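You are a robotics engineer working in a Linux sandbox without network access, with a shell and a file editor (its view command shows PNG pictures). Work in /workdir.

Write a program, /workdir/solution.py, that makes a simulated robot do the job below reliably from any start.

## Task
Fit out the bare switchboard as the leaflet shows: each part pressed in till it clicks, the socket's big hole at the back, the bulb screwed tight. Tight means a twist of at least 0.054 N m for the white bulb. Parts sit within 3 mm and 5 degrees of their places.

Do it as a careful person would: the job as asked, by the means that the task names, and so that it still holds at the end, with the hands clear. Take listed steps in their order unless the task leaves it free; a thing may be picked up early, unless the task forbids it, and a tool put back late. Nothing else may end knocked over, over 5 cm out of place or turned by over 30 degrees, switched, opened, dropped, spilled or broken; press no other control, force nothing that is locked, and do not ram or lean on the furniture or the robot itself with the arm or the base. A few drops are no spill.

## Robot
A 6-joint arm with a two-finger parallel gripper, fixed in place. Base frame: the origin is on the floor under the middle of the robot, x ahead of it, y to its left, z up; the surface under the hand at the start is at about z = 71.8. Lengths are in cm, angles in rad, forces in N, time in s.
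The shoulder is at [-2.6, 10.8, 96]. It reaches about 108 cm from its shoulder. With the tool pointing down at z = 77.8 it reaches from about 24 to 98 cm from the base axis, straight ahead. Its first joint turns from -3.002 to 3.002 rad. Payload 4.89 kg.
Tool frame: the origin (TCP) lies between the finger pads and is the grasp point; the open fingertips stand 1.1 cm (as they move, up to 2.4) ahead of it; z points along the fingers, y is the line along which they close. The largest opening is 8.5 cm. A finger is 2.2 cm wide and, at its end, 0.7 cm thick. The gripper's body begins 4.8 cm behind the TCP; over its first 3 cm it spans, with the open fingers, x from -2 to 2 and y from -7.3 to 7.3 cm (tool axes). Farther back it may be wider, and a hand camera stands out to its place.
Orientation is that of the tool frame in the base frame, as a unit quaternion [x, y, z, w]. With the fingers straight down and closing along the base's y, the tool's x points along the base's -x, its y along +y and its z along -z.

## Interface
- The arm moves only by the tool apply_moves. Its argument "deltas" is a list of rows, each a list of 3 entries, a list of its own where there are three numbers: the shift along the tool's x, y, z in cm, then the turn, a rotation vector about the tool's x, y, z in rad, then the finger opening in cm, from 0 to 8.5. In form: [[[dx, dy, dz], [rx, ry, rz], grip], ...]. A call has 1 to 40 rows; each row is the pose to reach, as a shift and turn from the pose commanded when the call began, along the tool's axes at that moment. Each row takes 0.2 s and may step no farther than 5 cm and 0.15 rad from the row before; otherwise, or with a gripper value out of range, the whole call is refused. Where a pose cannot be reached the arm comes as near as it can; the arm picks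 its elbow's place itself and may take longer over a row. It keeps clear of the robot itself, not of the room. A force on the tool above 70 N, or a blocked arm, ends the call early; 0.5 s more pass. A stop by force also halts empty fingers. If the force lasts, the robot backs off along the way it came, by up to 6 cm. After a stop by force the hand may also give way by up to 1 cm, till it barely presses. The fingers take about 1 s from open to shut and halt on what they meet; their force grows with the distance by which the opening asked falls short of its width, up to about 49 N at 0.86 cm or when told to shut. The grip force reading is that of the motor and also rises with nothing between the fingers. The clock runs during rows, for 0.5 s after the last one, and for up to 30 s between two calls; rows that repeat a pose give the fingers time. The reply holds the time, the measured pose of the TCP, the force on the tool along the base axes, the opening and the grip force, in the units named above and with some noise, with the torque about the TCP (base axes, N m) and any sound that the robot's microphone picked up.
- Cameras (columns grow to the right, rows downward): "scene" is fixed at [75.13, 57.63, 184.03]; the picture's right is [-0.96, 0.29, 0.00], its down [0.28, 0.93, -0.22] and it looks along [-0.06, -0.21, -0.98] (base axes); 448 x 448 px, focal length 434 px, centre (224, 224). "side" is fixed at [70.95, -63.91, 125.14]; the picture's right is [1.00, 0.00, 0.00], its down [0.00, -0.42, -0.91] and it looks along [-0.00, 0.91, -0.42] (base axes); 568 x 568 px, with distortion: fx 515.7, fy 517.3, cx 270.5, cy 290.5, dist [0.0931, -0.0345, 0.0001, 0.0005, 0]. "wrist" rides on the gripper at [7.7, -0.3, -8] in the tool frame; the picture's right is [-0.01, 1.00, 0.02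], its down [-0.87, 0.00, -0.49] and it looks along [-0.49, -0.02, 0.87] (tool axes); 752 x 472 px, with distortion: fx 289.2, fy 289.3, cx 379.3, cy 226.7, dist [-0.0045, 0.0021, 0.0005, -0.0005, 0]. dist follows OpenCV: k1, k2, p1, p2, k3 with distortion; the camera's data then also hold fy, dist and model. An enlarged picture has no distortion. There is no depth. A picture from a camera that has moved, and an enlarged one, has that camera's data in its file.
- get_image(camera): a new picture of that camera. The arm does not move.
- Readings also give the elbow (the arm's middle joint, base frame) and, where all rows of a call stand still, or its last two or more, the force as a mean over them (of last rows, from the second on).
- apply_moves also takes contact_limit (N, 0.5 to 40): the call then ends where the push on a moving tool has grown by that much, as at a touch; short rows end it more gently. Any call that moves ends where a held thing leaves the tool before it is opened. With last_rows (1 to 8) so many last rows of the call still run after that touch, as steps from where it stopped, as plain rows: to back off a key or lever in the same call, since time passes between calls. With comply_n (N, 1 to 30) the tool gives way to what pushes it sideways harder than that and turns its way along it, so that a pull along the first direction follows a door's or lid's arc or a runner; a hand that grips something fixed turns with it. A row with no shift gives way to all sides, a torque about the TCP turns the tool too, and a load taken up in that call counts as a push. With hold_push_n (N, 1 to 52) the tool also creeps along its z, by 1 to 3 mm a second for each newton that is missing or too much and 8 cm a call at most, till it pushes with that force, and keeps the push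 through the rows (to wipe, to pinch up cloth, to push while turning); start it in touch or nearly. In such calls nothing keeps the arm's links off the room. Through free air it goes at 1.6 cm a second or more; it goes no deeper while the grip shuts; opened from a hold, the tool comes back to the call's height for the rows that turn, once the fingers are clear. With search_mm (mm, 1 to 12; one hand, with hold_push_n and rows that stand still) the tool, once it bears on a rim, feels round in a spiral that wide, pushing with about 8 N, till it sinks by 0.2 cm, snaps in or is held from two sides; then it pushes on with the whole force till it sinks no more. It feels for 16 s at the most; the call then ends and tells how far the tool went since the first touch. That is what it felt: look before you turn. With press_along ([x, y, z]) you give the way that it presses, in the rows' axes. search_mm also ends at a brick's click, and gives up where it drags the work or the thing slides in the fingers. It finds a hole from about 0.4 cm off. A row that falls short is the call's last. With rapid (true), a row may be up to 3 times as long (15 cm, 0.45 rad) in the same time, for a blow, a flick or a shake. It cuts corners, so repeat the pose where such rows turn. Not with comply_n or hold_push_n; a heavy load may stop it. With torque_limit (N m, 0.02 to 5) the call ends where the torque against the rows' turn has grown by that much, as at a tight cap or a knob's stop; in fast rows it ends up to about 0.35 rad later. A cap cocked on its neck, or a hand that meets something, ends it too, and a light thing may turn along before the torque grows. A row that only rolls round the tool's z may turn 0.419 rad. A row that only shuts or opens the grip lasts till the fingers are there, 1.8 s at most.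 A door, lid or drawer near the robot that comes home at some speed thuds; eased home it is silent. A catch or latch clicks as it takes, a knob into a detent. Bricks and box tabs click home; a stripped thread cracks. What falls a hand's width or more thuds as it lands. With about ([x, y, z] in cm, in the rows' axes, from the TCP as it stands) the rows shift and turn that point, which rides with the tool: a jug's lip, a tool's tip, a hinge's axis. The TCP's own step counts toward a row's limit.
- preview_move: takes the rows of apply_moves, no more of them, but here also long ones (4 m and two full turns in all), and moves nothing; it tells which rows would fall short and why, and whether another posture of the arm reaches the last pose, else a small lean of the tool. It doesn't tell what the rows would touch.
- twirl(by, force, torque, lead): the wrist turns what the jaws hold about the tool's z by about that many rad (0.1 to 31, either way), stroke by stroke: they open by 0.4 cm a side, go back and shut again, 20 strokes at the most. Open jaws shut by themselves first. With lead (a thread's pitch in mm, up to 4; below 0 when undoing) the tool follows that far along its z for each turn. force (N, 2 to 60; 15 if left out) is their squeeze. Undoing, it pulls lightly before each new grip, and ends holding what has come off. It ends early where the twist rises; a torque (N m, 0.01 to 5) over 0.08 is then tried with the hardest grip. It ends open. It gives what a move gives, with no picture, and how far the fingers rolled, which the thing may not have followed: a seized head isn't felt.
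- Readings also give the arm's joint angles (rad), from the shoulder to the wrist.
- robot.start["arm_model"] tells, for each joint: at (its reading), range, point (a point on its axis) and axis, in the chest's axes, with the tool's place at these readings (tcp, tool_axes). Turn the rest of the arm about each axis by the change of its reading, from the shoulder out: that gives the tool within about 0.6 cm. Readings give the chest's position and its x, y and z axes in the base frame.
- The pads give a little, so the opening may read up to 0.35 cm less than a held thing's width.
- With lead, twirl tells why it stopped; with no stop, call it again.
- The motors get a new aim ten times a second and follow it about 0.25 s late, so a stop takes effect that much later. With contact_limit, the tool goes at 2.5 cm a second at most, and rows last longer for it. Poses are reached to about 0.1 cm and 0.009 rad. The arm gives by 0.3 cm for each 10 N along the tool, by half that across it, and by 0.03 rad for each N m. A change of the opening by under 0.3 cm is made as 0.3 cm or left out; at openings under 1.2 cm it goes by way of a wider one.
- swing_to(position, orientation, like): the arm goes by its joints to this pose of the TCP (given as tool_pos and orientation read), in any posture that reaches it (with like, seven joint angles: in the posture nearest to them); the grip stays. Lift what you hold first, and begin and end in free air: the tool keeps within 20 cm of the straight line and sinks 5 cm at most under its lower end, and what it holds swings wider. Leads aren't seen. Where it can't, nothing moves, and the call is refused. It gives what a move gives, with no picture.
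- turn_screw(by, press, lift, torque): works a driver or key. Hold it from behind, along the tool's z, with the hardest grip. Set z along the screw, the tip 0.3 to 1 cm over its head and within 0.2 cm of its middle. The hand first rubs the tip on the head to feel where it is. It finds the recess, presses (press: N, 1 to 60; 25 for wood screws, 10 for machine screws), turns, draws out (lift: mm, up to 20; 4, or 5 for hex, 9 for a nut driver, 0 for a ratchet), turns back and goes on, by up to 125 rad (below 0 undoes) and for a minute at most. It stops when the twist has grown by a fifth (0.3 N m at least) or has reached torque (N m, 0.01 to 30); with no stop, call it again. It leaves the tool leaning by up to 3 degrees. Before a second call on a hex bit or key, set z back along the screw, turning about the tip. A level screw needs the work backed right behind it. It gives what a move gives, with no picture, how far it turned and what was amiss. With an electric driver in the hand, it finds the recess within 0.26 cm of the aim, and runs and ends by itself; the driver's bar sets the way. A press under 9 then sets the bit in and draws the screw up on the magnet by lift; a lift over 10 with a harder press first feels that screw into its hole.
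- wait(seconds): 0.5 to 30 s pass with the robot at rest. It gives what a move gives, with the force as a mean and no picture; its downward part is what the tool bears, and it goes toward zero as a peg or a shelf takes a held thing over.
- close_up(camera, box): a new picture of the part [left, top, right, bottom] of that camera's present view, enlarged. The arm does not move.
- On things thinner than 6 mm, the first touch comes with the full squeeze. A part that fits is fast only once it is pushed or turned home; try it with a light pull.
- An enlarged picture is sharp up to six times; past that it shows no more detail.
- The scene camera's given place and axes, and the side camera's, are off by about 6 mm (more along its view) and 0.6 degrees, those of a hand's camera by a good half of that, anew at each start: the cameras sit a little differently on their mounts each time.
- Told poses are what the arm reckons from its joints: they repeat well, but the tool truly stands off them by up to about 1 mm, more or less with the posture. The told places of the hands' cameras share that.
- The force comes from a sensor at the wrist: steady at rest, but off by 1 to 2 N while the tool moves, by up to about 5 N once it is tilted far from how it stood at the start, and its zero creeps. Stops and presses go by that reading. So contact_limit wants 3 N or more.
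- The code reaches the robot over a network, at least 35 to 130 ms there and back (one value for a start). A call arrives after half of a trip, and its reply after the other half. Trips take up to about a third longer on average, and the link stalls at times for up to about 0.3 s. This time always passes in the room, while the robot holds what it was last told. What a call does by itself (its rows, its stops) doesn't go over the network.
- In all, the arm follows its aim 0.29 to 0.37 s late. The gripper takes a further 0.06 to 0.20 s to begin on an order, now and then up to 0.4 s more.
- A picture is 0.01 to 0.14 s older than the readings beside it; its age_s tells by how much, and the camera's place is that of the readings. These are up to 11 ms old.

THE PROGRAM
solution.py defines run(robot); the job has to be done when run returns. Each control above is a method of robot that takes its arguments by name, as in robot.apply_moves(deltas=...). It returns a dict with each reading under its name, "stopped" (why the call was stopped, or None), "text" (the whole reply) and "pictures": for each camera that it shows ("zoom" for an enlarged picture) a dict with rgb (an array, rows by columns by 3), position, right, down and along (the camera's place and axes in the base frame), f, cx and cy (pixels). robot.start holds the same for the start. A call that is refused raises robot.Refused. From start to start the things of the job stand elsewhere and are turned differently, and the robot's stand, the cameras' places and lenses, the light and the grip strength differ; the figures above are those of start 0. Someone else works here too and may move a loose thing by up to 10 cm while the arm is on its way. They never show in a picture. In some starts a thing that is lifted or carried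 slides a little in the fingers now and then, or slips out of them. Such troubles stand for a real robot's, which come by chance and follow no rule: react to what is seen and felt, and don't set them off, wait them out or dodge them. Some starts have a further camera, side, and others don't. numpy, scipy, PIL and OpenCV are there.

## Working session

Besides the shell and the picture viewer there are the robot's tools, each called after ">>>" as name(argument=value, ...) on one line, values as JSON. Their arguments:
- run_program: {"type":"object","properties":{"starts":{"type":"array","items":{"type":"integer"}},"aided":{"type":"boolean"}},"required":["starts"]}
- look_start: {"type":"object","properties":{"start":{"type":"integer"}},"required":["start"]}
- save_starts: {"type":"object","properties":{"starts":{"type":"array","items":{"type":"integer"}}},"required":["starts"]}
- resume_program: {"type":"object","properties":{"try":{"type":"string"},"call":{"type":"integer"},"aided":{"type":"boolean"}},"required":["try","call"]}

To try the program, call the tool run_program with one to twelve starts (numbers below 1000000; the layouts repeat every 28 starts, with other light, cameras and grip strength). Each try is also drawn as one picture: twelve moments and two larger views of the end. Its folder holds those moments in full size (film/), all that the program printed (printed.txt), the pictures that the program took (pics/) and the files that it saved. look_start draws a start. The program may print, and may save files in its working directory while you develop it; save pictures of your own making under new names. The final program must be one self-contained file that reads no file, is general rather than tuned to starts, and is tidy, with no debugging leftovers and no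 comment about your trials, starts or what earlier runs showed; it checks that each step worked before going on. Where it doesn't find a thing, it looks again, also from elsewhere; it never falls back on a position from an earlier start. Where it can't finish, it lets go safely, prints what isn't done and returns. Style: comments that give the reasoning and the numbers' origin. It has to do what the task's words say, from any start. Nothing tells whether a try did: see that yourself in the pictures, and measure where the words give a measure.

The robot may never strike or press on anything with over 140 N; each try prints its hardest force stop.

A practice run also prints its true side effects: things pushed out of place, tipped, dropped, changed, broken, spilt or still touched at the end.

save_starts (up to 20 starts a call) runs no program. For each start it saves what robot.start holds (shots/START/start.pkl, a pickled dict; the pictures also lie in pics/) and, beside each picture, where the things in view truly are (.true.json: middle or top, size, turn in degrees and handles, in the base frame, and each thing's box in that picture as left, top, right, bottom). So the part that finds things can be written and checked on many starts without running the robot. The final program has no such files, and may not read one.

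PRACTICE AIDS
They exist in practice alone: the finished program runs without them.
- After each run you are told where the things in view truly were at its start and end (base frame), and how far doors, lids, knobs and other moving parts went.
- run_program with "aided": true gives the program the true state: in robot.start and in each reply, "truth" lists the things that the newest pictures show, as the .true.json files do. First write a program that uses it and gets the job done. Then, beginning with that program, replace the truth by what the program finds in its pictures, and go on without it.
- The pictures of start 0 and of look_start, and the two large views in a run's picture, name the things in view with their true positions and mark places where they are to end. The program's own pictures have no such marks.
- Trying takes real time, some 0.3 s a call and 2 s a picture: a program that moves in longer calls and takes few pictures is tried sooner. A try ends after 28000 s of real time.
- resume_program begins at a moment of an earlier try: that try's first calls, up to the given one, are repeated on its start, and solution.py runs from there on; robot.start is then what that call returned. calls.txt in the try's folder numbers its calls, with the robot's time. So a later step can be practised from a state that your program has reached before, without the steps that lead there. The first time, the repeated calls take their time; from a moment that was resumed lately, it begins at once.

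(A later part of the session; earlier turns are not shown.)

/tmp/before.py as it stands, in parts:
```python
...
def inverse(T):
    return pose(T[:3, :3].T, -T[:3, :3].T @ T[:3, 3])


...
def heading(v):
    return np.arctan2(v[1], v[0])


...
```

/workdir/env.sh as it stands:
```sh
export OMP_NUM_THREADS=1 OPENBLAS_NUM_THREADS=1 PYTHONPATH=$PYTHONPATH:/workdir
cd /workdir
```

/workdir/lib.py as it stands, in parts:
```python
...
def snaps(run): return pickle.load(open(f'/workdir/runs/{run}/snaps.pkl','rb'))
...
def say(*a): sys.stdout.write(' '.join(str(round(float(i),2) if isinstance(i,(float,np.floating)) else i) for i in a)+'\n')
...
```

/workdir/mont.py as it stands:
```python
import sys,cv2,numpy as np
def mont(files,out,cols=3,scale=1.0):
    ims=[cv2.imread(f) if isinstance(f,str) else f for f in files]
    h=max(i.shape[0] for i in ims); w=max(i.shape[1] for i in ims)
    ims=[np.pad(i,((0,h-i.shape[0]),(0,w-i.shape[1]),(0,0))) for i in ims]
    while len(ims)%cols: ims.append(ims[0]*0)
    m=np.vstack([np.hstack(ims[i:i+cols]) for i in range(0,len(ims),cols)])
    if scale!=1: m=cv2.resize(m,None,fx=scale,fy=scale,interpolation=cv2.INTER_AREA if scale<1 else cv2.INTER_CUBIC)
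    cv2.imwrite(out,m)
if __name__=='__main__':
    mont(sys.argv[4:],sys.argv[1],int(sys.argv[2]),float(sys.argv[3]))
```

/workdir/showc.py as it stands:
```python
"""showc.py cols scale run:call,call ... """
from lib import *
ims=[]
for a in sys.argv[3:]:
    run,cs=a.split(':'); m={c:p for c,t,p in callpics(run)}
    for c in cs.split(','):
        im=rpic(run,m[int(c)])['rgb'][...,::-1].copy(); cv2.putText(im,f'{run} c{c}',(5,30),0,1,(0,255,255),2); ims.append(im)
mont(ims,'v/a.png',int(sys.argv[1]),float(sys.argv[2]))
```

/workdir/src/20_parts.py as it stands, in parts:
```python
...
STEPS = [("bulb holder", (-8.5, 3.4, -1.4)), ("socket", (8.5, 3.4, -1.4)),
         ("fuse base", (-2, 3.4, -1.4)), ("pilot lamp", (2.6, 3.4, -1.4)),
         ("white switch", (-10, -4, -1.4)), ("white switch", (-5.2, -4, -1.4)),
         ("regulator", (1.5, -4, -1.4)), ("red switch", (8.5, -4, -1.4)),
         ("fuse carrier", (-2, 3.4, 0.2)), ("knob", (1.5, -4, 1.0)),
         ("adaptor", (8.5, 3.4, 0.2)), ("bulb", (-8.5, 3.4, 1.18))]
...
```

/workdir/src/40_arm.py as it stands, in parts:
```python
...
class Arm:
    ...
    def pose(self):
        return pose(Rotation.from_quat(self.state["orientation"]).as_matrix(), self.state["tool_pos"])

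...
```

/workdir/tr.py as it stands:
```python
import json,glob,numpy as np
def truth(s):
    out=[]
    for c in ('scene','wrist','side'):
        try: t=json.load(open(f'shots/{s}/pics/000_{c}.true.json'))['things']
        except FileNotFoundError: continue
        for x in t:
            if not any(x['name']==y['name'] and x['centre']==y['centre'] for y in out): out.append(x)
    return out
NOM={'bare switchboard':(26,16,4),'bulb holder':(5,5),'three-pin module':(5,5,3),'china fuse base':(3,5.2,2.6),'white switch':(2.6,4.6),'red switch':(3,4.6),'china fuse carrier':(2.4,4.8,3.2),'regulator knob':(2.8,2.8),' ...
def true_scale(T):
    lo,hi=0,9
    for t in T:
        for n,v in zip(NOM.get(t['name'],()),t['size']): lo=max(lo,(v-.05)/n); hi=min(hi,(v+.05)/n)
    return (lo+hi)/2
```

```bash
cd /workdir && . ./env.sh && cat > exp/w1.py <<'E'
from lib import *
def show(run,a,b):
    S=snaps(run); say(run)
    for c in range(a,b+1):
        s=S[c]; r=s['reply']; n,k=s['call']
        if n!='apply_moves' or ('hold_push_n' not in k and 'contact_limit' not in k): continue
        B=s['board']; T=inverse(B)@pose(Rotation.from_quat(r['orientation']).as_matrix(),r['tool_pos']); seat=np.multiply(STEPS[len(s['fitted'])][1],s['scale'])
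        say(c,k.get('hold_push_n'),'pos',T[:3,3]-seat,'tilt mrad',(1000*T[:2,2]).round(),'yaw',round(np.degrees(heading(T[:,1])),1),'F',(np.array(r.get('mean force',r['contact_force']))@B[:3,:3]).round(1),'M',np.array(r['ft_torque'])@B[:3,:3],r['grip_width'],r['grasp_force'])
if __name__=='__main__':
    show('031_start351',463,493); show('031_start351',503,511); show('031_start351',603,609); show('031_start363',412,420); show('030_start337',455,484)
E
python3 exp/w1.py; python3 showc.py 3 0.6 031_start351:461,482,522,532,572,580
```

```text
031_start351
463 None pos [-0.06 -1.04  5.36] tilt mrad [2. 4.] yaw 179.9 F [-0.6 -0.5  0.4] M [ 0.08 -0.06 -0.01] 3.37 16.6
465 None pos [-0.04 -1.05  4.91] tilt mrad [2. 4.] yaw 179.9 F [-0.2 -0.   1.6] M [-0.02 -0.    0.  ] 3.37 44.4
466 9 pos [-0.04 -1.05  4.86] tilt mrad [3. 5.] yaw 179.9 F [-1.7 -2.9  6.5] M [ 0.03 -0.01  0.04] 3.37 44.2
467 15 pos [-0.01 -1.06  4.76] tilt mrad [2. 4.] yaw -180.0 F [-2.8 -4.7 12.8] M [-0.06  0.05  0.06] 3.37 45.1
468 20 pos [-0.03 -1.08  4.34] tilt mrad [0. 4.] yaw -179.9 F [-3.1 -4.8 17.8] M [0.04 0.   0.06] 3.37 44.8
469 28 pos [-0.04 -1.1   4.32] tilt mrad [ 6. 12.] yaw -179.9 F [-2.4 -5.5 25.3] M [0.07 0.02 0.07] 3.37 44.7
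470 32 pos [-0.04 -1.14  4.25] tilt mrad [ 6. 12.] yaw -179.9 F [-3.2 -7.  30.5] M [0.08 0.01 0.1 ] 3.37 45.0
471 36 pos [-0.05 -1.15  4.23] tilt mrad [ 6. 15.] yaw -179.8 F [-1.9 -4.8 35.1] M [0.12 0.01 0.12] 3.37 44.3
472 40 pos [-0.05 -1.17  4.22] tilt mrad [ 8. 20.] yaw -179.7 F [-2.9 -2.4 39.2] M [ 0.18 -0.01  0.18] 3.37 45.0
473 45 pos [-0.04 -1.17  4.19] tilt mrad [12. 19.] yaw -179.7 F [-2.1 -4.1 43.6] M [0.04 0.   0.19] 3.37 44.6
474 52 pos [-0.04 -1.16  4.01] tilt mrad [12. 23.] yaw 179.9 F [-1.2 -1.8 49.4] M [0.04 0.01 0.02] 3.37 45.4
484 None pos [-0.01 -1.01  4.32] tilt mrad [-7. -1.] yaw 179.9 F [-0.3 -0.7  0.6] M [ 0.11 -0.03 -0.01] 4.64 0.0
487 20 pos [ 0.   -1.03  4.34] tilt mrad [-6.  5.] yaw 179.9 F [-2.8 -4.5 17.9] M [0.15 0.04 0.01] 3.37 44.4
488 28 pos [-0.   -1.04  4.3 ] tilt mrad [-3.  8.] yaw 179.9 F [-3.3 -4.2 26.2] M [0.09 0.09 0.  ] 3.37 45.0
489 32 pos [-0.01 -1.04  4.3 ] tilt mrad [-3.  8.] yaw 179.9 F [-2.  -1.  31.2] M [-0.05  0.15  0.  ] 3.37 45.0
490 36 pos [-0.01 -1.04  4.29] tilt mrad [ 1. 11.] yaw 179.9 F [-2.4 -1.3 35.3] M [-0.05  0.1  -0.02] 3.37 44.7
491 40 pos [-0.02 -1.05  4.28] tilt mrad [ 4. 12.] yaw 179.9 F [-1.2 -2.9 39.5] M [-0.11  0.06 -0.03] 3.37 44.1
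492 45 pos [-0.01 -1.04  4.27] tilt mrad [ 3. 14.] yaw 179.9 F [-3.7 -3.4 44.3] M [-0.1   0.1  -0.05] 3.37 44.8
493 52 pos [-0.03 -1.02  4.03] tilt mrad [ 7. 19.] yaw 179.9 F [-2.4 -3.8 48.8] M [-0.01  0.07  0.  ] 3.37 45.1
031_start351
503 None pos [-0.2  -0.34  7.73] tilt mrad [ 75. 126.] yaw 150.3 F [-1.2 -0.2  0.5] M [ 0.05 -0.15 -0.03] 0.0 33.6
504 None pos [-0.19 -0.3   6.35] tilt mrad [ 75. 126.] yaw 150.3 F [-0.8  0.3  1.4] M [ 0.01 -0.15  0.  ] 0.0 32.7
505 20 pos [-0.21 -0.31  6.3 ] tilt mrad [ 75. 129.] yaw 150.3 F [-2.9 -2.8 17.3] M [-0.17  0.09  0.  ] 0.0 36.6
506 28 pos [-0.22 -0.31  6.28] tilt mrad [ 76. 131.] yaw 150.3 F [-3.4 -3.2 27.1] M [-0.27  0.14  0.  ] 0.0 36.8
507 32 pos [-0.24 -0.32  6.28] tilt mrad [ 78. 133.] yaw 150.4 F [-3.1 -2.  31.6] M [-0.24  0.08 -0.01] 0.0 36.9
508 36 pos [-0.25 -0.32  6.27] tilt mrad [ 83. 138.] yaw 150.2 F [-1.  -1.1 35. ] M [-0.22  0.07  0.01] 0.0 37.2
509 40 pos [-0.27 -0.32  6.26] tilt mrad [ 83. 138.] yaw 150.2 F [-1.3 -1.9 39.6] M [-0.21  0.04  0.01] 0.0 36.5
510 45 pos [-0.27 -0.32  6.25] tilt mrad [ 81. 139.] yaw 150.3 F [-3.7 -1.9 44.4] M [-0.29  0.13  0.  ] 0.0 36.9
511 52 pos [-0.33 -0.28  6.17] tilt mrad [ 77. 135.] yaw 150.4 F [-4.4 -3.3 50.6] M [-0.35  0.12  0.22] 0.0 36.9
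031_start351
603 None pos [ 0.06 -0.01  7.74] tilt mrad [ 0. -3.] yaw 150.2 F [-0.5 -0.3  0.6] M [ 0.07 -0.05 -0.01] 0.0 33.3
604 None pos [-0.06  0.09  6.32] tilt mrad [ 1. -1.] yaw 150.2 F [-0.7 -0.1  0.9] M [ 0.08 -0.08  0.  ] 0.0 33.2
605 20 pos [-0.02  0.14  6.26] tilt mrad [3. 6.] yaw 150.2 F [-3.4 -0.3 17.1] M [0.11 0.04 0.  ] 0.0 37.3
606 28 pos [-0.02  0.14  6.21] tilt mrad [4. 7.] yaw 150.2 F [-3.9 -2.  26.6] M [0.03 0.03 0.01] 0.0 36.8
607 32 pos [-0.06  0.15  6.11] tilt mrad [7. 7.] yaw 150.1 F [-2.9 -2.2 30.6] M [ 0.02 -0.01 -0.01] 0.0 36.7
608 36 pos [-0.06  0.12  6.1 ] tilt mrad [ 8. 12.] yaw 150.2 F [-2.7 -1.8 35.7] M [ 0.1  -0.02  0.  ] 0.0 36.4
609 40 pos [-0.03  0.18  5.78] tilt mrad [ 7. 10.] yaw 150.2 F [-3.4 -2.4 39.7] M [-0.04 -0.01  0.01] 0.0 33.5
031_start363
413 None pos [-0.03 -1.05  5.26] tilt mrad [ 4. -2.] yaw 179.8 F [0.9 0.3 1.4] M [0.05 0.09 0.03] 3.65 43.4
414 20 pos [-0.02 -1.1   4.72] tilt mrad [5. 4.] yaw 180.0 F [-1.6 -3.3 14.3] M [0.09 0.13 0.06] 3.65 44.1
415 28 pos [-0.03 -1.15  4.6 ] tilt mrad [9. 9.] yaw 180.0 F [-1.8 -4.6 25.6] M [0.06 0.18 0.07] 3.65 44.0
416 32 pos [-0.03 -1.18  4.51] tilt mrad [8. 7.] yaw 180.0 F [-2.8 -5.  30.6] M [-0.09  0.19  0.06] 3.65 43.7
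417 36 pos [-0.03 -1.19  4.5 ] tilt mrad [11.  8.] yaw 180.0 F [-1.4 -2.1 35.3] M [-0.22  0.37  0.03] 3.65 44.0
418 40 pos [-0.03 -1.19  4.5 ] tilt mrad [11.  8.] yaw 180.0 F [-2.2 -2.9 39.6] M [-0.21  0.26  0.06] 3.65 43.8
419 45 pos [-0.04 -1.19  4.48] tilt mrad [15. 10.] yaw 180.0 F [-1.5 -0.1 43.8] M [-0.23  0.25  0.03] 3.65 44.2
420 52 pos [ 0.03 -1.13  3.96] tilt mrad [10. 10.] yaw 180.0 F [-1.7 -0.6 47.3] M [-0.15  0.17  0.04] 3.65 43.5
030_start337
459 None pos [-0.   -1.12  5.51] tilt mrad [-1. -2.] yaw 179.6 F [-0.   0.1 -0.4] M [0. 0. 0.] 3.47 17.8
461 None pos [-0.02 -1.08  4.84] tilt mrad [-2.  1.] yaw 179.8 F [-0.3  0.5  1.2] M [0.01 0.05 0.  ] 3.47 47.7
462 20 pos [-0.03 -1.06  4.36] tilt mrad [-4.  8.] yaw 179.8 F [-2.3 -1.5 11.9] M [0.15 0.17 0.03] 3.47 47.4
463 28 pos [-0.03 -1.1   4.21] tilt mrad [ 1. 15.] yaw -180.0 F [-2.9 -4.4 25.7] M [ 0.12  0.19 -0.15] 3.47 47.3
464 32 pos [-0.04 -1.14  4.15] tilt mrad [ 4. 11.] yaw -180.0 F [-2.4 -7.  30.6] M [-0.    0.15 -0.02] 3.47 47.6
465 36 pos [-0.04 -1.16  4.13] tilt mrad [ 6. 17.] yaw 179.9 F [-2.1 -3.6 35.2] M [ 0.11  0.16 -0.07] 3.47 47.2
466 40 pos [-0.04 -1.16  4.13] tilt mrad [ 6. 17.] yaw 179.8 F [-2.5 -4.6 39.6] M [ 0.01  0.13 -0.1 ] 3.47 48.1
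467 45 pos [-0.05 -1.16  4.12] tilt mrad [ 6. 17.] yaw 179.9 F [-1.4 -3.2 44.4] M [-0.05  0.18 -0.09] 3.47 47.9
468 52 pos [-0.05 -1.16  4.03] tilt mrad [ 7. 21.] yaw -180.0 F [-0.6 -2.4 49.8] M [-0.01  0.15 -0.01] 3.47 48.2
478 None pos [ 0.06 -0.13  4.29] tilt mrad [-4. -6.] yaw 89.5 F [-0.7  0.3 -0.4] M [-0.01 -0.09  0.01] 5.0 0.0
481 20 pos [ 0.1  -0.01  4.27] tilt mrad [-5. -3.] yaw 89.5 F [-0.7 -1.8 17.9] M [-0.16  0.12  0.05] 3.8 46.5
482 28 pos [0.08 0.03 4.16] tilt mrad [-4.  0.] yaw 89.7 F [-1.2 -2.6 26.3] M [-0.18  0.12  0.05] 3.76 44.5
483 32 pos [0.09 0.03 4.15] tilt mrad [-5.  6.] yaw 89.6 F [-1.4 -1.3 31. ] M [-0.2   0.19  0.06] 3.76 44.6
484 36 pos [0.08 0.04 3.69] tilt mrad [-4.  3.] yaw 89.7 F [-1.6 -1.8 31.4] M [-0.16  0.22  0.04] 3.76 44.3
```

View /workdir/v/a.png

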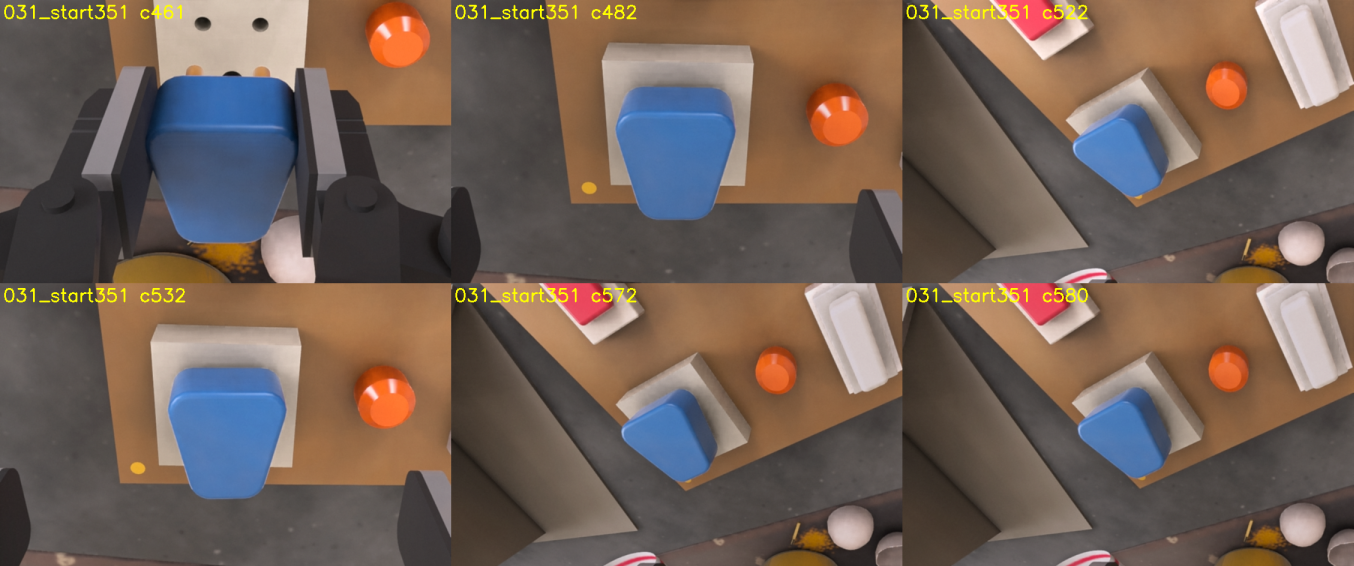

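```bash
cd /workdir && wc -l src/*.py && cat src/70_job.py
```

```text
    86 src/00_head.py
    43 src/01_note.py
   112 src/10_shape.py
   158 src/20_parts.py
   211 src/30_vision.py
   109 src/32_find.py
   194 src/34_spot.py
   152 src/40_arm.py
    49 src/42_eyes.py
    54 src/45_ground.py
   355 src/50_bench.py
   142 src/60_plan.py
   645 src/70_job.py
    18 src/99_dev.py
  2328 total
# ------------------------------------------------------------------ the job


class Job(Bench):
    """The handling of the parts."""

    # Push fits take 5 to 45 N. The push is raised only till the click, and each step relieves the sideways load.
    PUSHES = (20, 28, 32, 36, 40, 45, 52)
    TWIST = 0.075  # N m: well over the 0.054 asked for, and under the 0.08 from which twirl grips its hardest
    HEAVY = 2.7  # N: no part weighs over 1.5, while raising the tray's edge takes 4
    THREAD = 0.4  # how far over its seat the bulb meets the thread
    SEAT_LEAN, REST_LEAN = 3.5, 1.0  # cost for each rad that the tool leans when it fits a part, or sets it down

    def __init__(self, robot):
        super().__init__(robot)
        self.last_seen = None  # where the part that is to be fitted next was last
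        self.fast = False  # whether that part was heard to click in or, if it is the bulb, felt to be tight
        self.doubts = set()  # the STEPS whose parts look seated without that proof
        self.slid = np.zeros(3)  # how far the robot itself has moved the board

    # ---- where parts go

    def seats(self, part):
        """The Targets at which the part looks the same in its seat. Pushed 6 mm in, it stays there by itself."""
        turns = part.kind["folds"] or 24
        home = self.board @ pose(place=np.multiply(STEPS[len(self.fitted)][1], self.scale))
        slack = 0 if part.name == "bulb" else part.kind["depth"] * self.scale - 0.6
        return [Target(home @ pose(turn(Z * 2 * np.pi * i / turns)), 0, slack) for i in range(turns)]

    def nearest_seat(self, part):
        seat = min((target.pose for target in self.seats(part)), key=lambda T: norm(T[:3, 0] - part.pose[:3, 0]))
        if part.kind["folds"] == 0:
            return pose(turn_onto(part.pose[:3, 2], Z) @ part.pose[:3, :3], seat[:3, 3])
        return seat

    def free_spots(self, part, ground):
        """(place, cost) of the freest spots on the tray. A hand that leans far has more room beside an edge,
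        so two of those follow at a higher cost, unless the part can roll."""
        spots = apply(self.tray, grid(np.arange(-14, 14.1, 1), np.arange(-9.8, 10, 0.7), [TRAY_TOP]) * self.scale)
        gaps = ground.gaps(spots[:, None, None] + [circle(radius, 0) for radius in np.arange(0, 6.1, 0.5)],
                           ground.exact)
        free, flat = (np.cumprod(good.all(2), 1).sum(1) * 0.5 - 0.5 for good in (gaps > -0.1, abs(gaps) < 0.1))
        too_far = np.maximum(0, norm((spots - self.arm.base)[:, :2], axis=1) - 72)  # for the hand to lean every way
        worth = free + 0.7 * np.minimum(flat, 4) - 0.1 * too_far
        at_edge = worth + 8 * gaps[:, 8].clip(0).mean(1)
        chosen = []
        for order, count, extra in ((worth, 5, 0), (at_edge, 2 * bool(part.kind["folds"]), 0.3)):
            group = []
            for i in np.argsort(-order):
                if (flat[i] >= 2 and free[i] > 0.8 * part.shape.radius
                        and all(norm(spots[i] - spot) > 4.5 for spot, _ in group)):
                    group.append((spots[i], extra + 0.2 * (worth.max() - worth[i])))
            chosen += group[:count]
        return chosen

    def rests(self, part, ground, ups, slack=0.15):
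        """Targets on the tray with one of these axes up. A lying part had best have its foot away from the robot."""
        targets = []
        for (spot, cost), up, yaw in itertools.product(self.free_spots(part, ground), ups,
                                                       np.radians(range(0, 360, 15))):
            R = self.tray[:3, :3] @ turn(Z * yaw) @ turn_onto(up, Z)
            T = pose(R, spot - np.r_[(R @ part.shape.middle)[:2], (part.shape.corners @ R[2]).min()])
            corners = apply(T, part.shape.corners)
            feet = corners[corners[:, 2] < spot[2] + 0.05]
            if ground.gaps(feet[:, None] + circle(0.4, 0, n=4), ground.exact).max() < 0.2:
                targets.append(Target(T, 0.8 + cost + (0 if up is Z else 5 + 2 * R[:, 2] @ -self.inward(spot)), slack))
        return targets

    # ---- gripping and letting go

    def holding(self):
        return self.arm.width > 0.6 and self.arm.state["grasp_force"] > 4

    def require_hold(self):
        if not self.holding():
            raise Trouble(f"the {self.held.name} has slipped out of the fingers")

    def last_look(self, part, view, rise=0.02):
        """The part as the hand sees it from just above; someone may have moved it while the arm was on its way."""
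        others = obstacles(other for other in self.loose if other is not part) + [(self.assembly, self.board)]
        seen = part.refit([view], (0.3, 0.15, 0.1), others, slack=(0.01, 0.01, 0.03, 0.15, 0.15, rise))
        note("    last look", seen.score, seen.middle - part.middle)
        if seen.score < 0.35:
            raise Trouble(f"the {part.name} is no longer where it was")
        return seen

    def take_hold(self, part, plan):
        arm, grasp, part.pose = self.arm, plan.grasp, plan.frame
        arm.opening = WIDE_OPEN
        self.travel(shifted(part.pose @ grasp.pose, 4 * Z))
        seen = self.last_look(part, self.zoom(part.middle, 4.5))
        T = seen.pose @ grasp.pose
        arm.opening = plan.opening
        arm.follow([shifted(T, 4 * Z)] * 3)
        if arm.move(T, 0.5, contact_limit=5) and arm.pose[2, 3] - T[2, 3] > 0.3:
            self.felt += [apply(arm.pose, (0, side * (plan.opening / 2 + PAD_THICKNESS), tip_reach(plan.opening)))
                          for side in (1, -1)]
            raise Trouble(f"the hand met something over the {part.name}")
        # Parts are carried with a light grip of about 16 N: one that slips then merely drops, whereas the hardest
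        # grip shoots it out like a pip. The round glass sinks deeper into the pads, and gets about 25 N.
        for squeeze in (0.55,) if part.name == "bulb" else (0.25, 0.55):
            arm.jaws(grasp.width - squeeze)
            if arm.state["grasp_force"] > 11:
                break
        note("    grip", grasp.width, arm.width, arm.state["grasp_force"], arm.force)
        if not self.holding() or abs(arm.width - grasp.width) > 0.45:
            arm.jaws(plan.opening)
            raise Trouble(f"the fingers did not close on the {part.name} as they should")
        self.held = seen.at(shifted(inverse(grasp.pose), (inverse(arm.pose) @ T)[:3, 3] * [1, 0, 1]))
        self.fast, self.felt = False, []
        self.loose.remove(part)
        self.picked.append(part.middle)

    def tighten(self):
        """Grip hardest, so that the part doesn't slide under a push. Only the bulb is spared that."""
        self.arm.jaws(self.arm.opening if self.held.name == "bulb" else 0)

    def pick(self, part, plan):
        self.take_hold(part, plan)
        arm, start = self.arm, self.arm.aim
        arm.rise(1.6, 0.5)
        if self.laden(start):
            arm.move(start, 0.3)
            return self.pry()
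        arm.rise(2.4, 1.0)
        self.require_hold()

    def laden(self, tared):
        """Whether more than a part hangs on the hand. The sensor errs along the way that the tool's z has swung
        since the pose at which it was tared, so only the force across that way counts."""
        swing = self.arm.aim[:3, 2] - tared[:3, 2]
        up = Z if norm(swing) < 0.1 else unit(Z - unit(swing) * unit(swing)[2])
        if self.arm.force @ up < 1 - self.HEAVY:
            self.arm.stay(3)  # in motion, the reading is off by 1 to 2 N
        note("    weight", self.arm.force @ up)
        return self.arm.force @ up < -self.HEAVY

    def pry(self):
        """Lever a part out that is wedged in the tray. Tipped over its edge toward the tray's middle,
        it presses the tray on the table instead of lifting it."""
        arm, start, ground = self.arm, self.arm.aim, self.ground()
        part = self.held.at(start @ self.held.pose)
        inward = unit((self.tray[:3, 3] - part.middle) * [1, 1, 0])
        if abs(start[:3, 1] @ inward) < 0.6:  # about the closing axis, it might merely turn between the pads
            plan = Planner(arm, ground, closing=inward).plan(part, self.seats(part), self.SEAT_LEAN)
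            if plan:
                return self.pick(self.let_go(), plan)
        ways = [unit(side * axis * [1, 1, 0]) for axis in part.pose[:3, :3].T for side in (1, -1) if abs(axis[2]) < 0.7]
        way = max(ways, key=lambda way: way @ inward)
        corners, hand = apply(part.pose, part.shape.corners), np.vstack(hand_points(round(arm.width, 1)))
        gaps = ground.gaps(corners, ground.exact)
        pivot = max(corners[gaps < max(0, gaps.min()) + 0.35], key=lambda corner: corner @ way)
        # A pin 1 cm long is out after about 0.9 rad. Aiming 4 mm low, the arm bears down with about 8 N meanwhile.
        arc = [shifted(turned(start, np.cross(Z, way) * angle, pivot), -Z * min(0.4, 2 * angle))
               for angle in np.linspace(0, 1, 44)]
        clear = itertools.takewhile(
            lambda T: arm.passes(T) and ground.gaps(apply(T, hand), ground.tight).min() > -0.5, arc)
        self.tighten()
        arm.follow(list(clear), contact_limit=25)
        note("    pried", lean(arm.pose), arm.force, arm.width, arm.state["stopped"])
        self.require_hold()
        tipped = arm.aim
        arm.rise(1.5, 0.5)
        if self.laden(start):
            arm.move(tipped, 0.3)
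            arm.move(start, 0.2, contact_limit=20)  # let go under strain, it would spring away
            self.let_go()
            raise Trouble(f"the {part.name} is stuck")
        arm.rise(5, 1.0)
        self.locate_tray()
        self.require_hold()

    def measure_held(self):
        """See how the part sits in the fingers. It can slide along the pads and turn about the closing axis."""
        self.require_hold()
        held = self.held
        view = self.eyes.zoom(apply(self.arm.pose, held.middle), held.shape.radius + 0.8)
        tool = self.eyes.tool(view)

        def fit(guess, slack):
            T = fit_pose(held.shape, tool @ guess, [view], (0.4, 0.25, 0.15, 0.08, 0.05),
                         slack=slack, axes=tool[:3, :3])
            part = held.at(inverse(tool) @ T)
            # Of fits that the edges bear out equally, the one that asks for the least sliding is the likeliest.
            part.score = (edge_share(held.shape, T, [view], 0.05, least=1.5 * held.shape.radius)
                          - 0.1 * norm(part.middle - held.middle)
                          - 0.3 * norm(turn_vector(part.pose @ inverse(held.pose))))
            return part

        # One view hardly tells pitch and distance, so these are kept as they were unless the part has plainly slid.
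        best = fit(held.pose, (0.01, 0.01, 0.02, 0.08, 0.1, 0.06))
        first = best.score  # DEV
        if best.score < 0.6 or norm((best.middle - held.middle)[::2]) > 0.13:
            down = -unit(tool[2, :3] * [1, 0, 1])
            slid = ranked([fit(shifted(held.pose, far * down), (0.01, 0.01, 0.02, 0.15, 0.1, 0.15))
                           for far in np.arange(0.2, 2.6, 0.25)]
                          + [fit(shifted(turned(held.pose, Y * pitch, 1.6 * Z), (x, 0, z)),
                                 (0.01, 0.05, 0.02, 0.4, 0.1, 0.4))
                             for x, z, pitch in grid((-0.6, 0, 0.6), (-0.6, 0, 0.6), (-0.3, 0, 0.3))])[0]
            best = slid if slid.score > best.score + (0.1 if best.score < 0.6 else -0.02) else best
        if best.score < 0.5:  # held by its very edge, it can hang askew in any way
            askew = fit(best.pose, (0.2, 0.2, 0.2, 1, 1, 1))
            best = askew if askew.score > best.score + 0.15 else best
        note("    held", first, best.score, best.middle - held.middle, np.degrees(turn_vector(best.pose @ inverse(held.pose))).round(1))
        if best.score > 0.3:
            self.held = best

    def let_go(self):
        """Open just enough, and rise. The part is noted as lying where the hand left it."""
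        arm, part = self.arm, self.held.at(self.arm.pose @ self.held.pose)
        arm.ease()
        arm.jaws(arm.width + 0.7)
        self.held, self.last_seen = None, part.middle
        self.loose.append(part)
        arm.rise(2, 0.7)
        arm.rise(3)
        return part

    def set_down(self):
        """Put the held part on the tray, upright if this grip allows, so that it can be gripped anew."""
        self.measure_held()
        ground, hold = self.ground(), inverse(self.held.pose)
        for ups, slack in (([Z] * (self.held.name != "bulb") + flanks(self.held.name), 0.15), ([-hold[:3, 2]], 2.0)):
            targets = self.rests(self.held, ground, ups, slack)
            _, target = Planner(self.arm, ground).place(hold, self.arm.width, targets, self.REST_LEAN)
            if target:
                break
        else:
            raise Trouble(f"there is no way to set the {self.held.name} down")
        self.travel(shifted(target.pose @ hold, 4 * Z))
        self.measure_held()
        self.arm.move(shifted(target.pose @ inverse(self.held.pose), 0.6 * Z), 0.5, contact_limit=5)
        if not self.arm.state["stopped"]:
            self.arm.move(shifted(self.arm.aim, -1.4 * Z), 0.12, contact_limit=3.5)
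        note("    set down", (inverse(target.pose) @ self.arm.pose @ self.held.pose)[:3, 3], np.degrees(tilt(target.pose)), np.degrees(lean(self.arm.pose)))
        self.let_go()

    # ---- fitting

    def push_home(self, height):
        """Push ever harder till the click. height() tells how far the part still stands over its seat."""
        clicks = self.arm.clicks
        for force in self.PUSHES:
            self.arm.push(force, relieve=True)
            note("    push", force, height(), self.arm.force, self.arm.state["stopped"])
            if self.arm.clicks > clicks or self.held and height() < -0.15:  # home, or sliding in the fingers
                break
        self.arm.ease()

    def insert(self):
        """Bring the held part into its seat, and press it home if the fingers have room to follow it."""
        arm, name, depth = self.arm, self.held.name, self.held.kind["depth"] * self.scale
        self.measure_held()
        ground, hold = self.ground(), inverse(self.held.pose)
        _, target = Planner(arm, ground).place(hold, arm.width, self.seats(self.held), self.SEAT_LEAN)
        if target is None:
            return self.set_down()
        seat = inverse(self.board) @ target.pose
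        self.travel(shifted(target.pose @ hold, 4 * Z))

        def aim():
            """Part and board are measured from one posture, so the errors of the arm and the mount cancel."""
            self.measure_held()
< truncated lines 280-378 >
..."Press each fitted part in again that was heard to come out of its catch. The topmost one takes any
        under it along, and the one that is being fitted gets pressed anyway."""
        count, covered = len(self.fitted), [GOES_ON.get(part.name) for part in self.fitted] + ["bulb"]
        steps = [i for i, (name, _) in enumerate(STEPS[:count + 1]) if name not in covered]
        for _ in range(3):
            if self.arm.pops:
                place, clicks = self.arm.pops[0], self.arm.clicks
                step = min(reversed(steps), key=lambda i: round(norm((self.on_board(STEPS[i][1]) - place)[:2]), 1))
                if step < count:
                    part = self.fitted[step].at(self.board @ self.fitted[step].pose)
                    self.press(part, part.pose)
                    self.doubts = self.doubts - {step} if self.arm.clicks > clicks else self.doubts | {step}
                self.arm.pops = [other for other in self.arm.pops if other is not place]

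    def screw(self, part):
        """Screw in the bulb that stands in its holder. True once it stays put against the twist asked for."""
        arm, (_, width, middle, _) = self.arm, part.kind["grips"][0]
        opening = width * self.scale + 1.8
        z = (middle[2] - 1.1) * self.scale
        home = self.over_seat(part, self.nearest_seat(part), z, opening, sweep=np.arange(-2, 2.1, 0.5))
        if arm.move(shifted(home, self.THREAD * Z), 0.5, contact_limit=5):
            raise Trouble("the hand met something over the bulb")
        tight = False
        for _ in range(6):
            reply = arm.call("twirl", by=10, force=20, torque=self.TWIST, lead=2.5)
            note("    twirl", reply["stopped"], reply["fingers rolled"], (arm.pose - home)[:3, 3])
            tight = "torque asked" in (reply["stopped"] or "") and reply["fingers rolled"] < 0.15
            if tight:
                break
        arm.jaws(opening)
        arm.rise(5.5, 1.0)
        return tight

    def seated(self, part):
        """Whether two fresh views show the part in its seat, to within 2 mm and 3 degrees. A part that is fast
        can't be short of its seat, so there the views, which may err by 3 mm in height, get twice the leeway."""
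        seat = inverse(self.board) @ self.nearest_seat(part)
        self.arm.opening = WIDE_OPEN
        views = [self.look(part.middle, 7, side) for side in (0.35, -0.35)]
        if not self.check_board(*views):
            self.locate_board()
            views = [self.look(apply(self.board @ seat, part.shape.middle), 7, side) for side in (0.35, -0.35)]
        others = [(self.assembly, self.board)]
        guesses = [part.at(shifted(self.board @ seat, up * Z)) for up in (0, 0.4, 0.8)]
        seen = ranked([guess.refit(views, (0.3, 0.15, 0.1), others, slack=(0.01, 0.01, 0.05, 1, 1, 1))
                       for guess in guesses])[0]
        off = inverse(self.board @ seat) @ seen.pose
        note("    seated", seen.score, off[:3, 3], turn_vector(off))
        part.pose = seen.pose
        misfit = max(norm(apply(off, part.shape.middle) - part.shape.middle) / 0.22, tilt(off) / 0.05)
        return seen.score > 0.3 and misfit < (2 if self.fast else 1)

    # ---- moving the board

    def slide_board(self, way):
        """Slide the board by the wall between two empty front holes, or else by a part fitted there."""
        arm, planner = self.arm, Planner(self.arm, self.ground())
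        if len(self.fitted) < 6:
            width, wall = 3.46 * self.scale, np.multiply((-2.35, -4, -1.1), self.scale)  # left of the regulator's hole
            tools = [self.board @ pose(turn(Z * yaw) @ DOWN @ turn(Y * angle), wall) @ pose(place=-tip_reach(width) * Z)
                     for yaw in (np.pi / 2, -np.pi / 2) for angle in (0, 0.2, -0.2, 0.4, -0.4)]
            handles = [(2 * lean(T), T, width) for T in tools]
        else:
            part = self.fitted[5:7][-1]
            tools = [(self.board @ part.pose @ grasp.pose, grasp)
                     for grasp in grasps(part.name, self.scale) if lean(grasp.pose) < 0.7]
            handles = [(2 * lean(T) + grasp.cost, T, grasp.width)
                       for T, grasp in tools if planner.ground.hand_gap(T, grasp.width + 0.8) > 0.1]
        cost, T, width = min(((cost + planner.strain(T) + planner.strain(shifted(T, way)), T, width)
                              for cost, T, width in handles),
                             key=lambda item: item[0], default=(np.inf, None, 0))
        if cost == np.inf:
            raise NoWay("the switchboard can't be gripped")
        handle = inverse(self.board) @ T
        arm.opening = width + 0.8
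        self.travel(shifted(T, 4 * Z))
        self.require_board()
        if arm.move(self.board @ handle, 0.5, contact_limit=5):
            raise Trouble("the hand met something over the switchboard")
        arm.jaws(0)
        start = arm.pose[:3, 3]
        arm.move(shifted(arm.aim, way), 0.4, contact_limit=25)
        note("    slid", way, arm.pose[:3, 3] - start, arm.force, arm.state["stopped"])
        arm.follow([shifted(arm.aim, (arm.pose - arm.aim)[:3, 3])] * 2)  # let the arm unwind before the fingers open
        moved = (arm.pose[:3, 3] - start) * [1, 1, 0]
        self.board, self.slid = shifted(self.board, moved), self.slid + moved
        arm.jaws(width + 0.8)
        arm.rise(5, 1.0)
        self.locate_board()

    def bring_within_reach(self):
        """The bulb can only be screwed from straight above. If a seat is too far for that, draw the board nearer
        by the shortest way that brushes nothing."""
        tops = self.on_board([(x, y, 12.5 if name == "bulb" else 8) for name, (x, y, _) in STEPS[len(self.fitted):]])

        def within(way, bend):
            return all(self.arm.reaches(pose(DOWN, top + way), bend) for top in tops)

        if within(0, 0.25):
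            return
        ground, ways = self.ground(with_board=False), []
        rim = self.on_board([point for point, _, _ in along_outline(oblong(26.6, 16.6, 0.2 - BOARD_HEIGHT), 0.5)])
        for angle in np.radians(range(-50, 51, 10)):
            direction = turn(Z * angle) @ self.inward(self.board[:3, 3])
            way = next((direction * far for far in np.arange(1, 22, 0.5) if within(direction * far, 0.38)), None)
            if way is not None:
                brushed = sum((ground.gaps(rim + way * share, ground.tight) < 0).sum() for share in (0.33, 0.67, 1))
                ways.append((norm(way) + 0.3 * brushed, way))
        if not ways:
            raise Trouble("the switchboard is out of reach")
        self.slide_board(min(ways, key=lambda item: item[0])[1])

    # ---- the steps

    def make_room(self, part):
        """No grasp is free: set the nearest neighbour aside that can be gripped. False if there is none."""
        for other in sorted(self.loose, key=lambda other: norm(other.middle - part.middle))[1:4]:
            ground = self.ground(other)
            targets = [target for target in self.rests(other, ground, [Z] + flanks(other.name))
                       if norm(target.pose[:3, 3] - part.middle) > 9]
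            plan = Planner(self.arm, ground).plan(other, targets, self.REST_LEAN)
            if plan and norm(other.middle - part.middle) < 9:
                self.pick(other, plan)
                self.clutter.append(other.middle)  # so that it isn't put back there
                self.set_down()
                self.last_seen = part.middle
                return True
        return False

    def choose(self, part, margin=0.0):
        """(Plan, whether it leads straight to the seat). A part that lies awkwardly is first stood up on the tray."""
        ground = self.ground(part)
        planner = Planner(self.arm, ground, margin)
        # The bulb's cap finds the wide bore at any lean of the tool, and the bulb doesn't stand safely by itself.
        direct = planner.plan(part, self.seats(part), self.REST_LEAN if part.name == "bulb" else self.SEAT_LEAN)
        if direct and (tilt(part.pose) < 0.6 or part.name == "bulb"):
            return direct, True
        if part.name == "bulb" or tilt(part.pose) < 0.3:
            goals, ups = self.seats(part), flanks(part.name) if part.name == "bulb" else [Z]
        else:
            goals, ups = self.rests(part, ground, [Z]), flanks(part.name)
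            detour = planner.plan(part, goals, self.REST_LEAN, direct.cost if direct else 7.5)
            if detour or direct:
                return detour or direct, not detour
        # It can't be brought to any of these goals from where it is: put it first in a place and way from which it can.
        between = [target.pose for target in self.rests(part, ground, ups)]
        onward = Planner(self.arm, ground, margin=0.12).plans(part, between, goals, self.REST_LEAN, 8, within=1.2)
        return planner.plan(part, [Target(plan.frame, plan.cost, 0.15) for plan in onward], self.REST_LEAN, 18), False

    def drive_home(self, part, clicks):
        """Screw or press a part in, unless it has clicked since the count of clicks given. Returns the part."""
        arm = self.arm
        if part.name == "bulb":
            self.fast = self.screw(part)
            return part
        if arm.clicks == clicks and not self.fast and part.name not in SHORT_CATCH:
            part = self.push_by_grip(part)
        if arm.clicks == clicks:
            self.press(part, self.nearest_seat(part))
        self.fast = (self.fast or arm.clicks > clicks) and not arm.pops
        return part

    def make_fast(self, part, clicks):
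        """Finish and check a part that stands in its seat; clicks is their count from before it was put there.
        One that looks seated but gave no proof of being fast is tried a second time."""
        step = len(self.fitted)
        if not (self.fast and self.seated(part)):  # a mishap may have cut short no more than the check
            part = self.drive_home(part, clicks)
            if not self.seated(part):
                raise Trouble(f"the {part.name} is not home yet")
        if self.fast:
            self.doubts.discard(step)
        elif step not in self.doubts:
            self.doubts.add(step)
            raise Trouble(f"the {part.name} may not be fast yet")
        self.loose.remove(part)
        self.fitted.append(part.at(inverse(self.board) @ self.nearest_seat(part)))

    def advance(self, name):
        """Take the next part one move nearer to being fitted. True once it is."""
        clicks = self.arm.clicks
        if self.held:
            part = self.insert() if self.held.name == name else self.set_down()
        else:
            self.press_popped()
            self.bring_within_reach()
            clicks = self.arm.clicks
            self.arm.opening = WIDE_OPEN
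            part = self.find(name, self.last_seen)
            self.last_seen, off = part.middle, inverse(self.nearest_seat(part)) @ part.pose
            if (norm(off[:2, 3]) > 0.4 or off[2, 3] > part.kind["depth"] * self.scale - 0.15
                    or norm(turn_vector(off)) > 0.2):  # it does not stand in its seat yet
                plan, direct = self.choose(part)
                if plan is None and (self.clutter or self.felt):  # both are guesses, and the hand feels its way
                    self.clutter, self.felt = [], []
                    plan, direct = self.choose(part)
                if plan is None and self.make_room(part):
                    return False
                for margin in (-0.2, -0.4):  # hemmed in by fitted parts: the fingertips go as deep as these let them
                    if plan is None:
                        plan, direct = self.choose(part, margin)
                if plan is None:
                    raise Trouble(f"there is no way to grip the {name}")
                note("    plan", direct, plan.cost, np.degrees([lean(part.pose @ plan.grasp.pose), lean(plan.target.pose @ plan.grasp.pose)]), plan.grasp.width, plan.opening)
                self.pick(part, plan)
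                part = self.insert() if direct else self.set_down()
        if part:
            self.make_fast(part, clicks)
        return part is not None

    def recover(self, keep):
        """Get clear after a mishap and take stock. A part still in the fingers is kept there or set down."""
        arm = self.arm
        arm.stay()
        if self.held and not self.holding():
            self.held, self.last_seen = None, arm.pose[:3, 3]
        if abs(arm.force[2]) > 8:
            arm.ease()
        arm.rise(max(0.5, self.table + 16 - arm.pose[2, 3]), 1.5)
        self.locate_board()
        if self.held and not keep:
            self.set_down()

    def fit_next(self):
        name, troubles = self.wanted()[0], 0
        self.last_seen, self.fast = self.tray[:3, 3], False
        note("==", name, self.arm.state["time"], time.process_time())
        mishap = False
        for _ in range(14):
            try:
                if mishap:
                    self.recover(keep=troubles % 3 > 0)
                mishap = False
                if self.advance(name):
                    return
            except Lost:
                raise
            except (Trouble, self.arm.robot.Refused) as trouble:
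                print(f"Trying again: {trouble}.")
                mishap, troubles = True, troubles + 1
        raise Trouble(f"the {name} could not be fitted")

    def put_board_back(self):
        """Slide the board back to where it stood, or as nearly as the arm reaches."""
        for share in (1, 1, 0.85, 0.7, 0.55):
            try:
                if norm(self.slid) > 2.5:
                    with contextlib.suppress(NoWay):
                        self.slide_board(-share * self.slid)
            except Trouble as trouble:
                print(f"Trying again: {trouble}.")
                self.recover(keep=False)

    def leave(self):
        """End with empty fingers, drawn back from the work."""
        if self.held:
            self.recover(keep=False)
        self.put_board_back()
        self.press_popped()
        self.arm.rise(max(0.5, self.table + 25 - self.arm.pose[2, 3]))
        if self.fitted:
            self.go_to_any([self.post(self.bearing(self.arm.pose[:3, 3]))])

    def undone(self):
        return ([f"the {name} is not fitted" for name in self.wanted()]
                + [f"the {STEPS[i][0]} may not be fast" for i in sorted(self.doubts) if i < len(self.fitted)]
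                + ["a part has come out of its catch"] * bool(self.arm.pops))


def run(robot):
    job = Job(robot)
    try:
        job.look_round()
        job.survey()
        while job.wanted():
            job.fit_next()
    except (Trouble, robot.Refused) as trouble:
        print(f"Giving up: {trouble}.")
    try:
        job.leave()
    except (Trouble, robot.Refused) as trouble:
        print(f"Could not tidy up: {trouble}.")
    undone = "; ".join(job.undone())
    print(f"Not done: {undone}." if undone else "Each part has clicked in, and the bulb is tight.")
```

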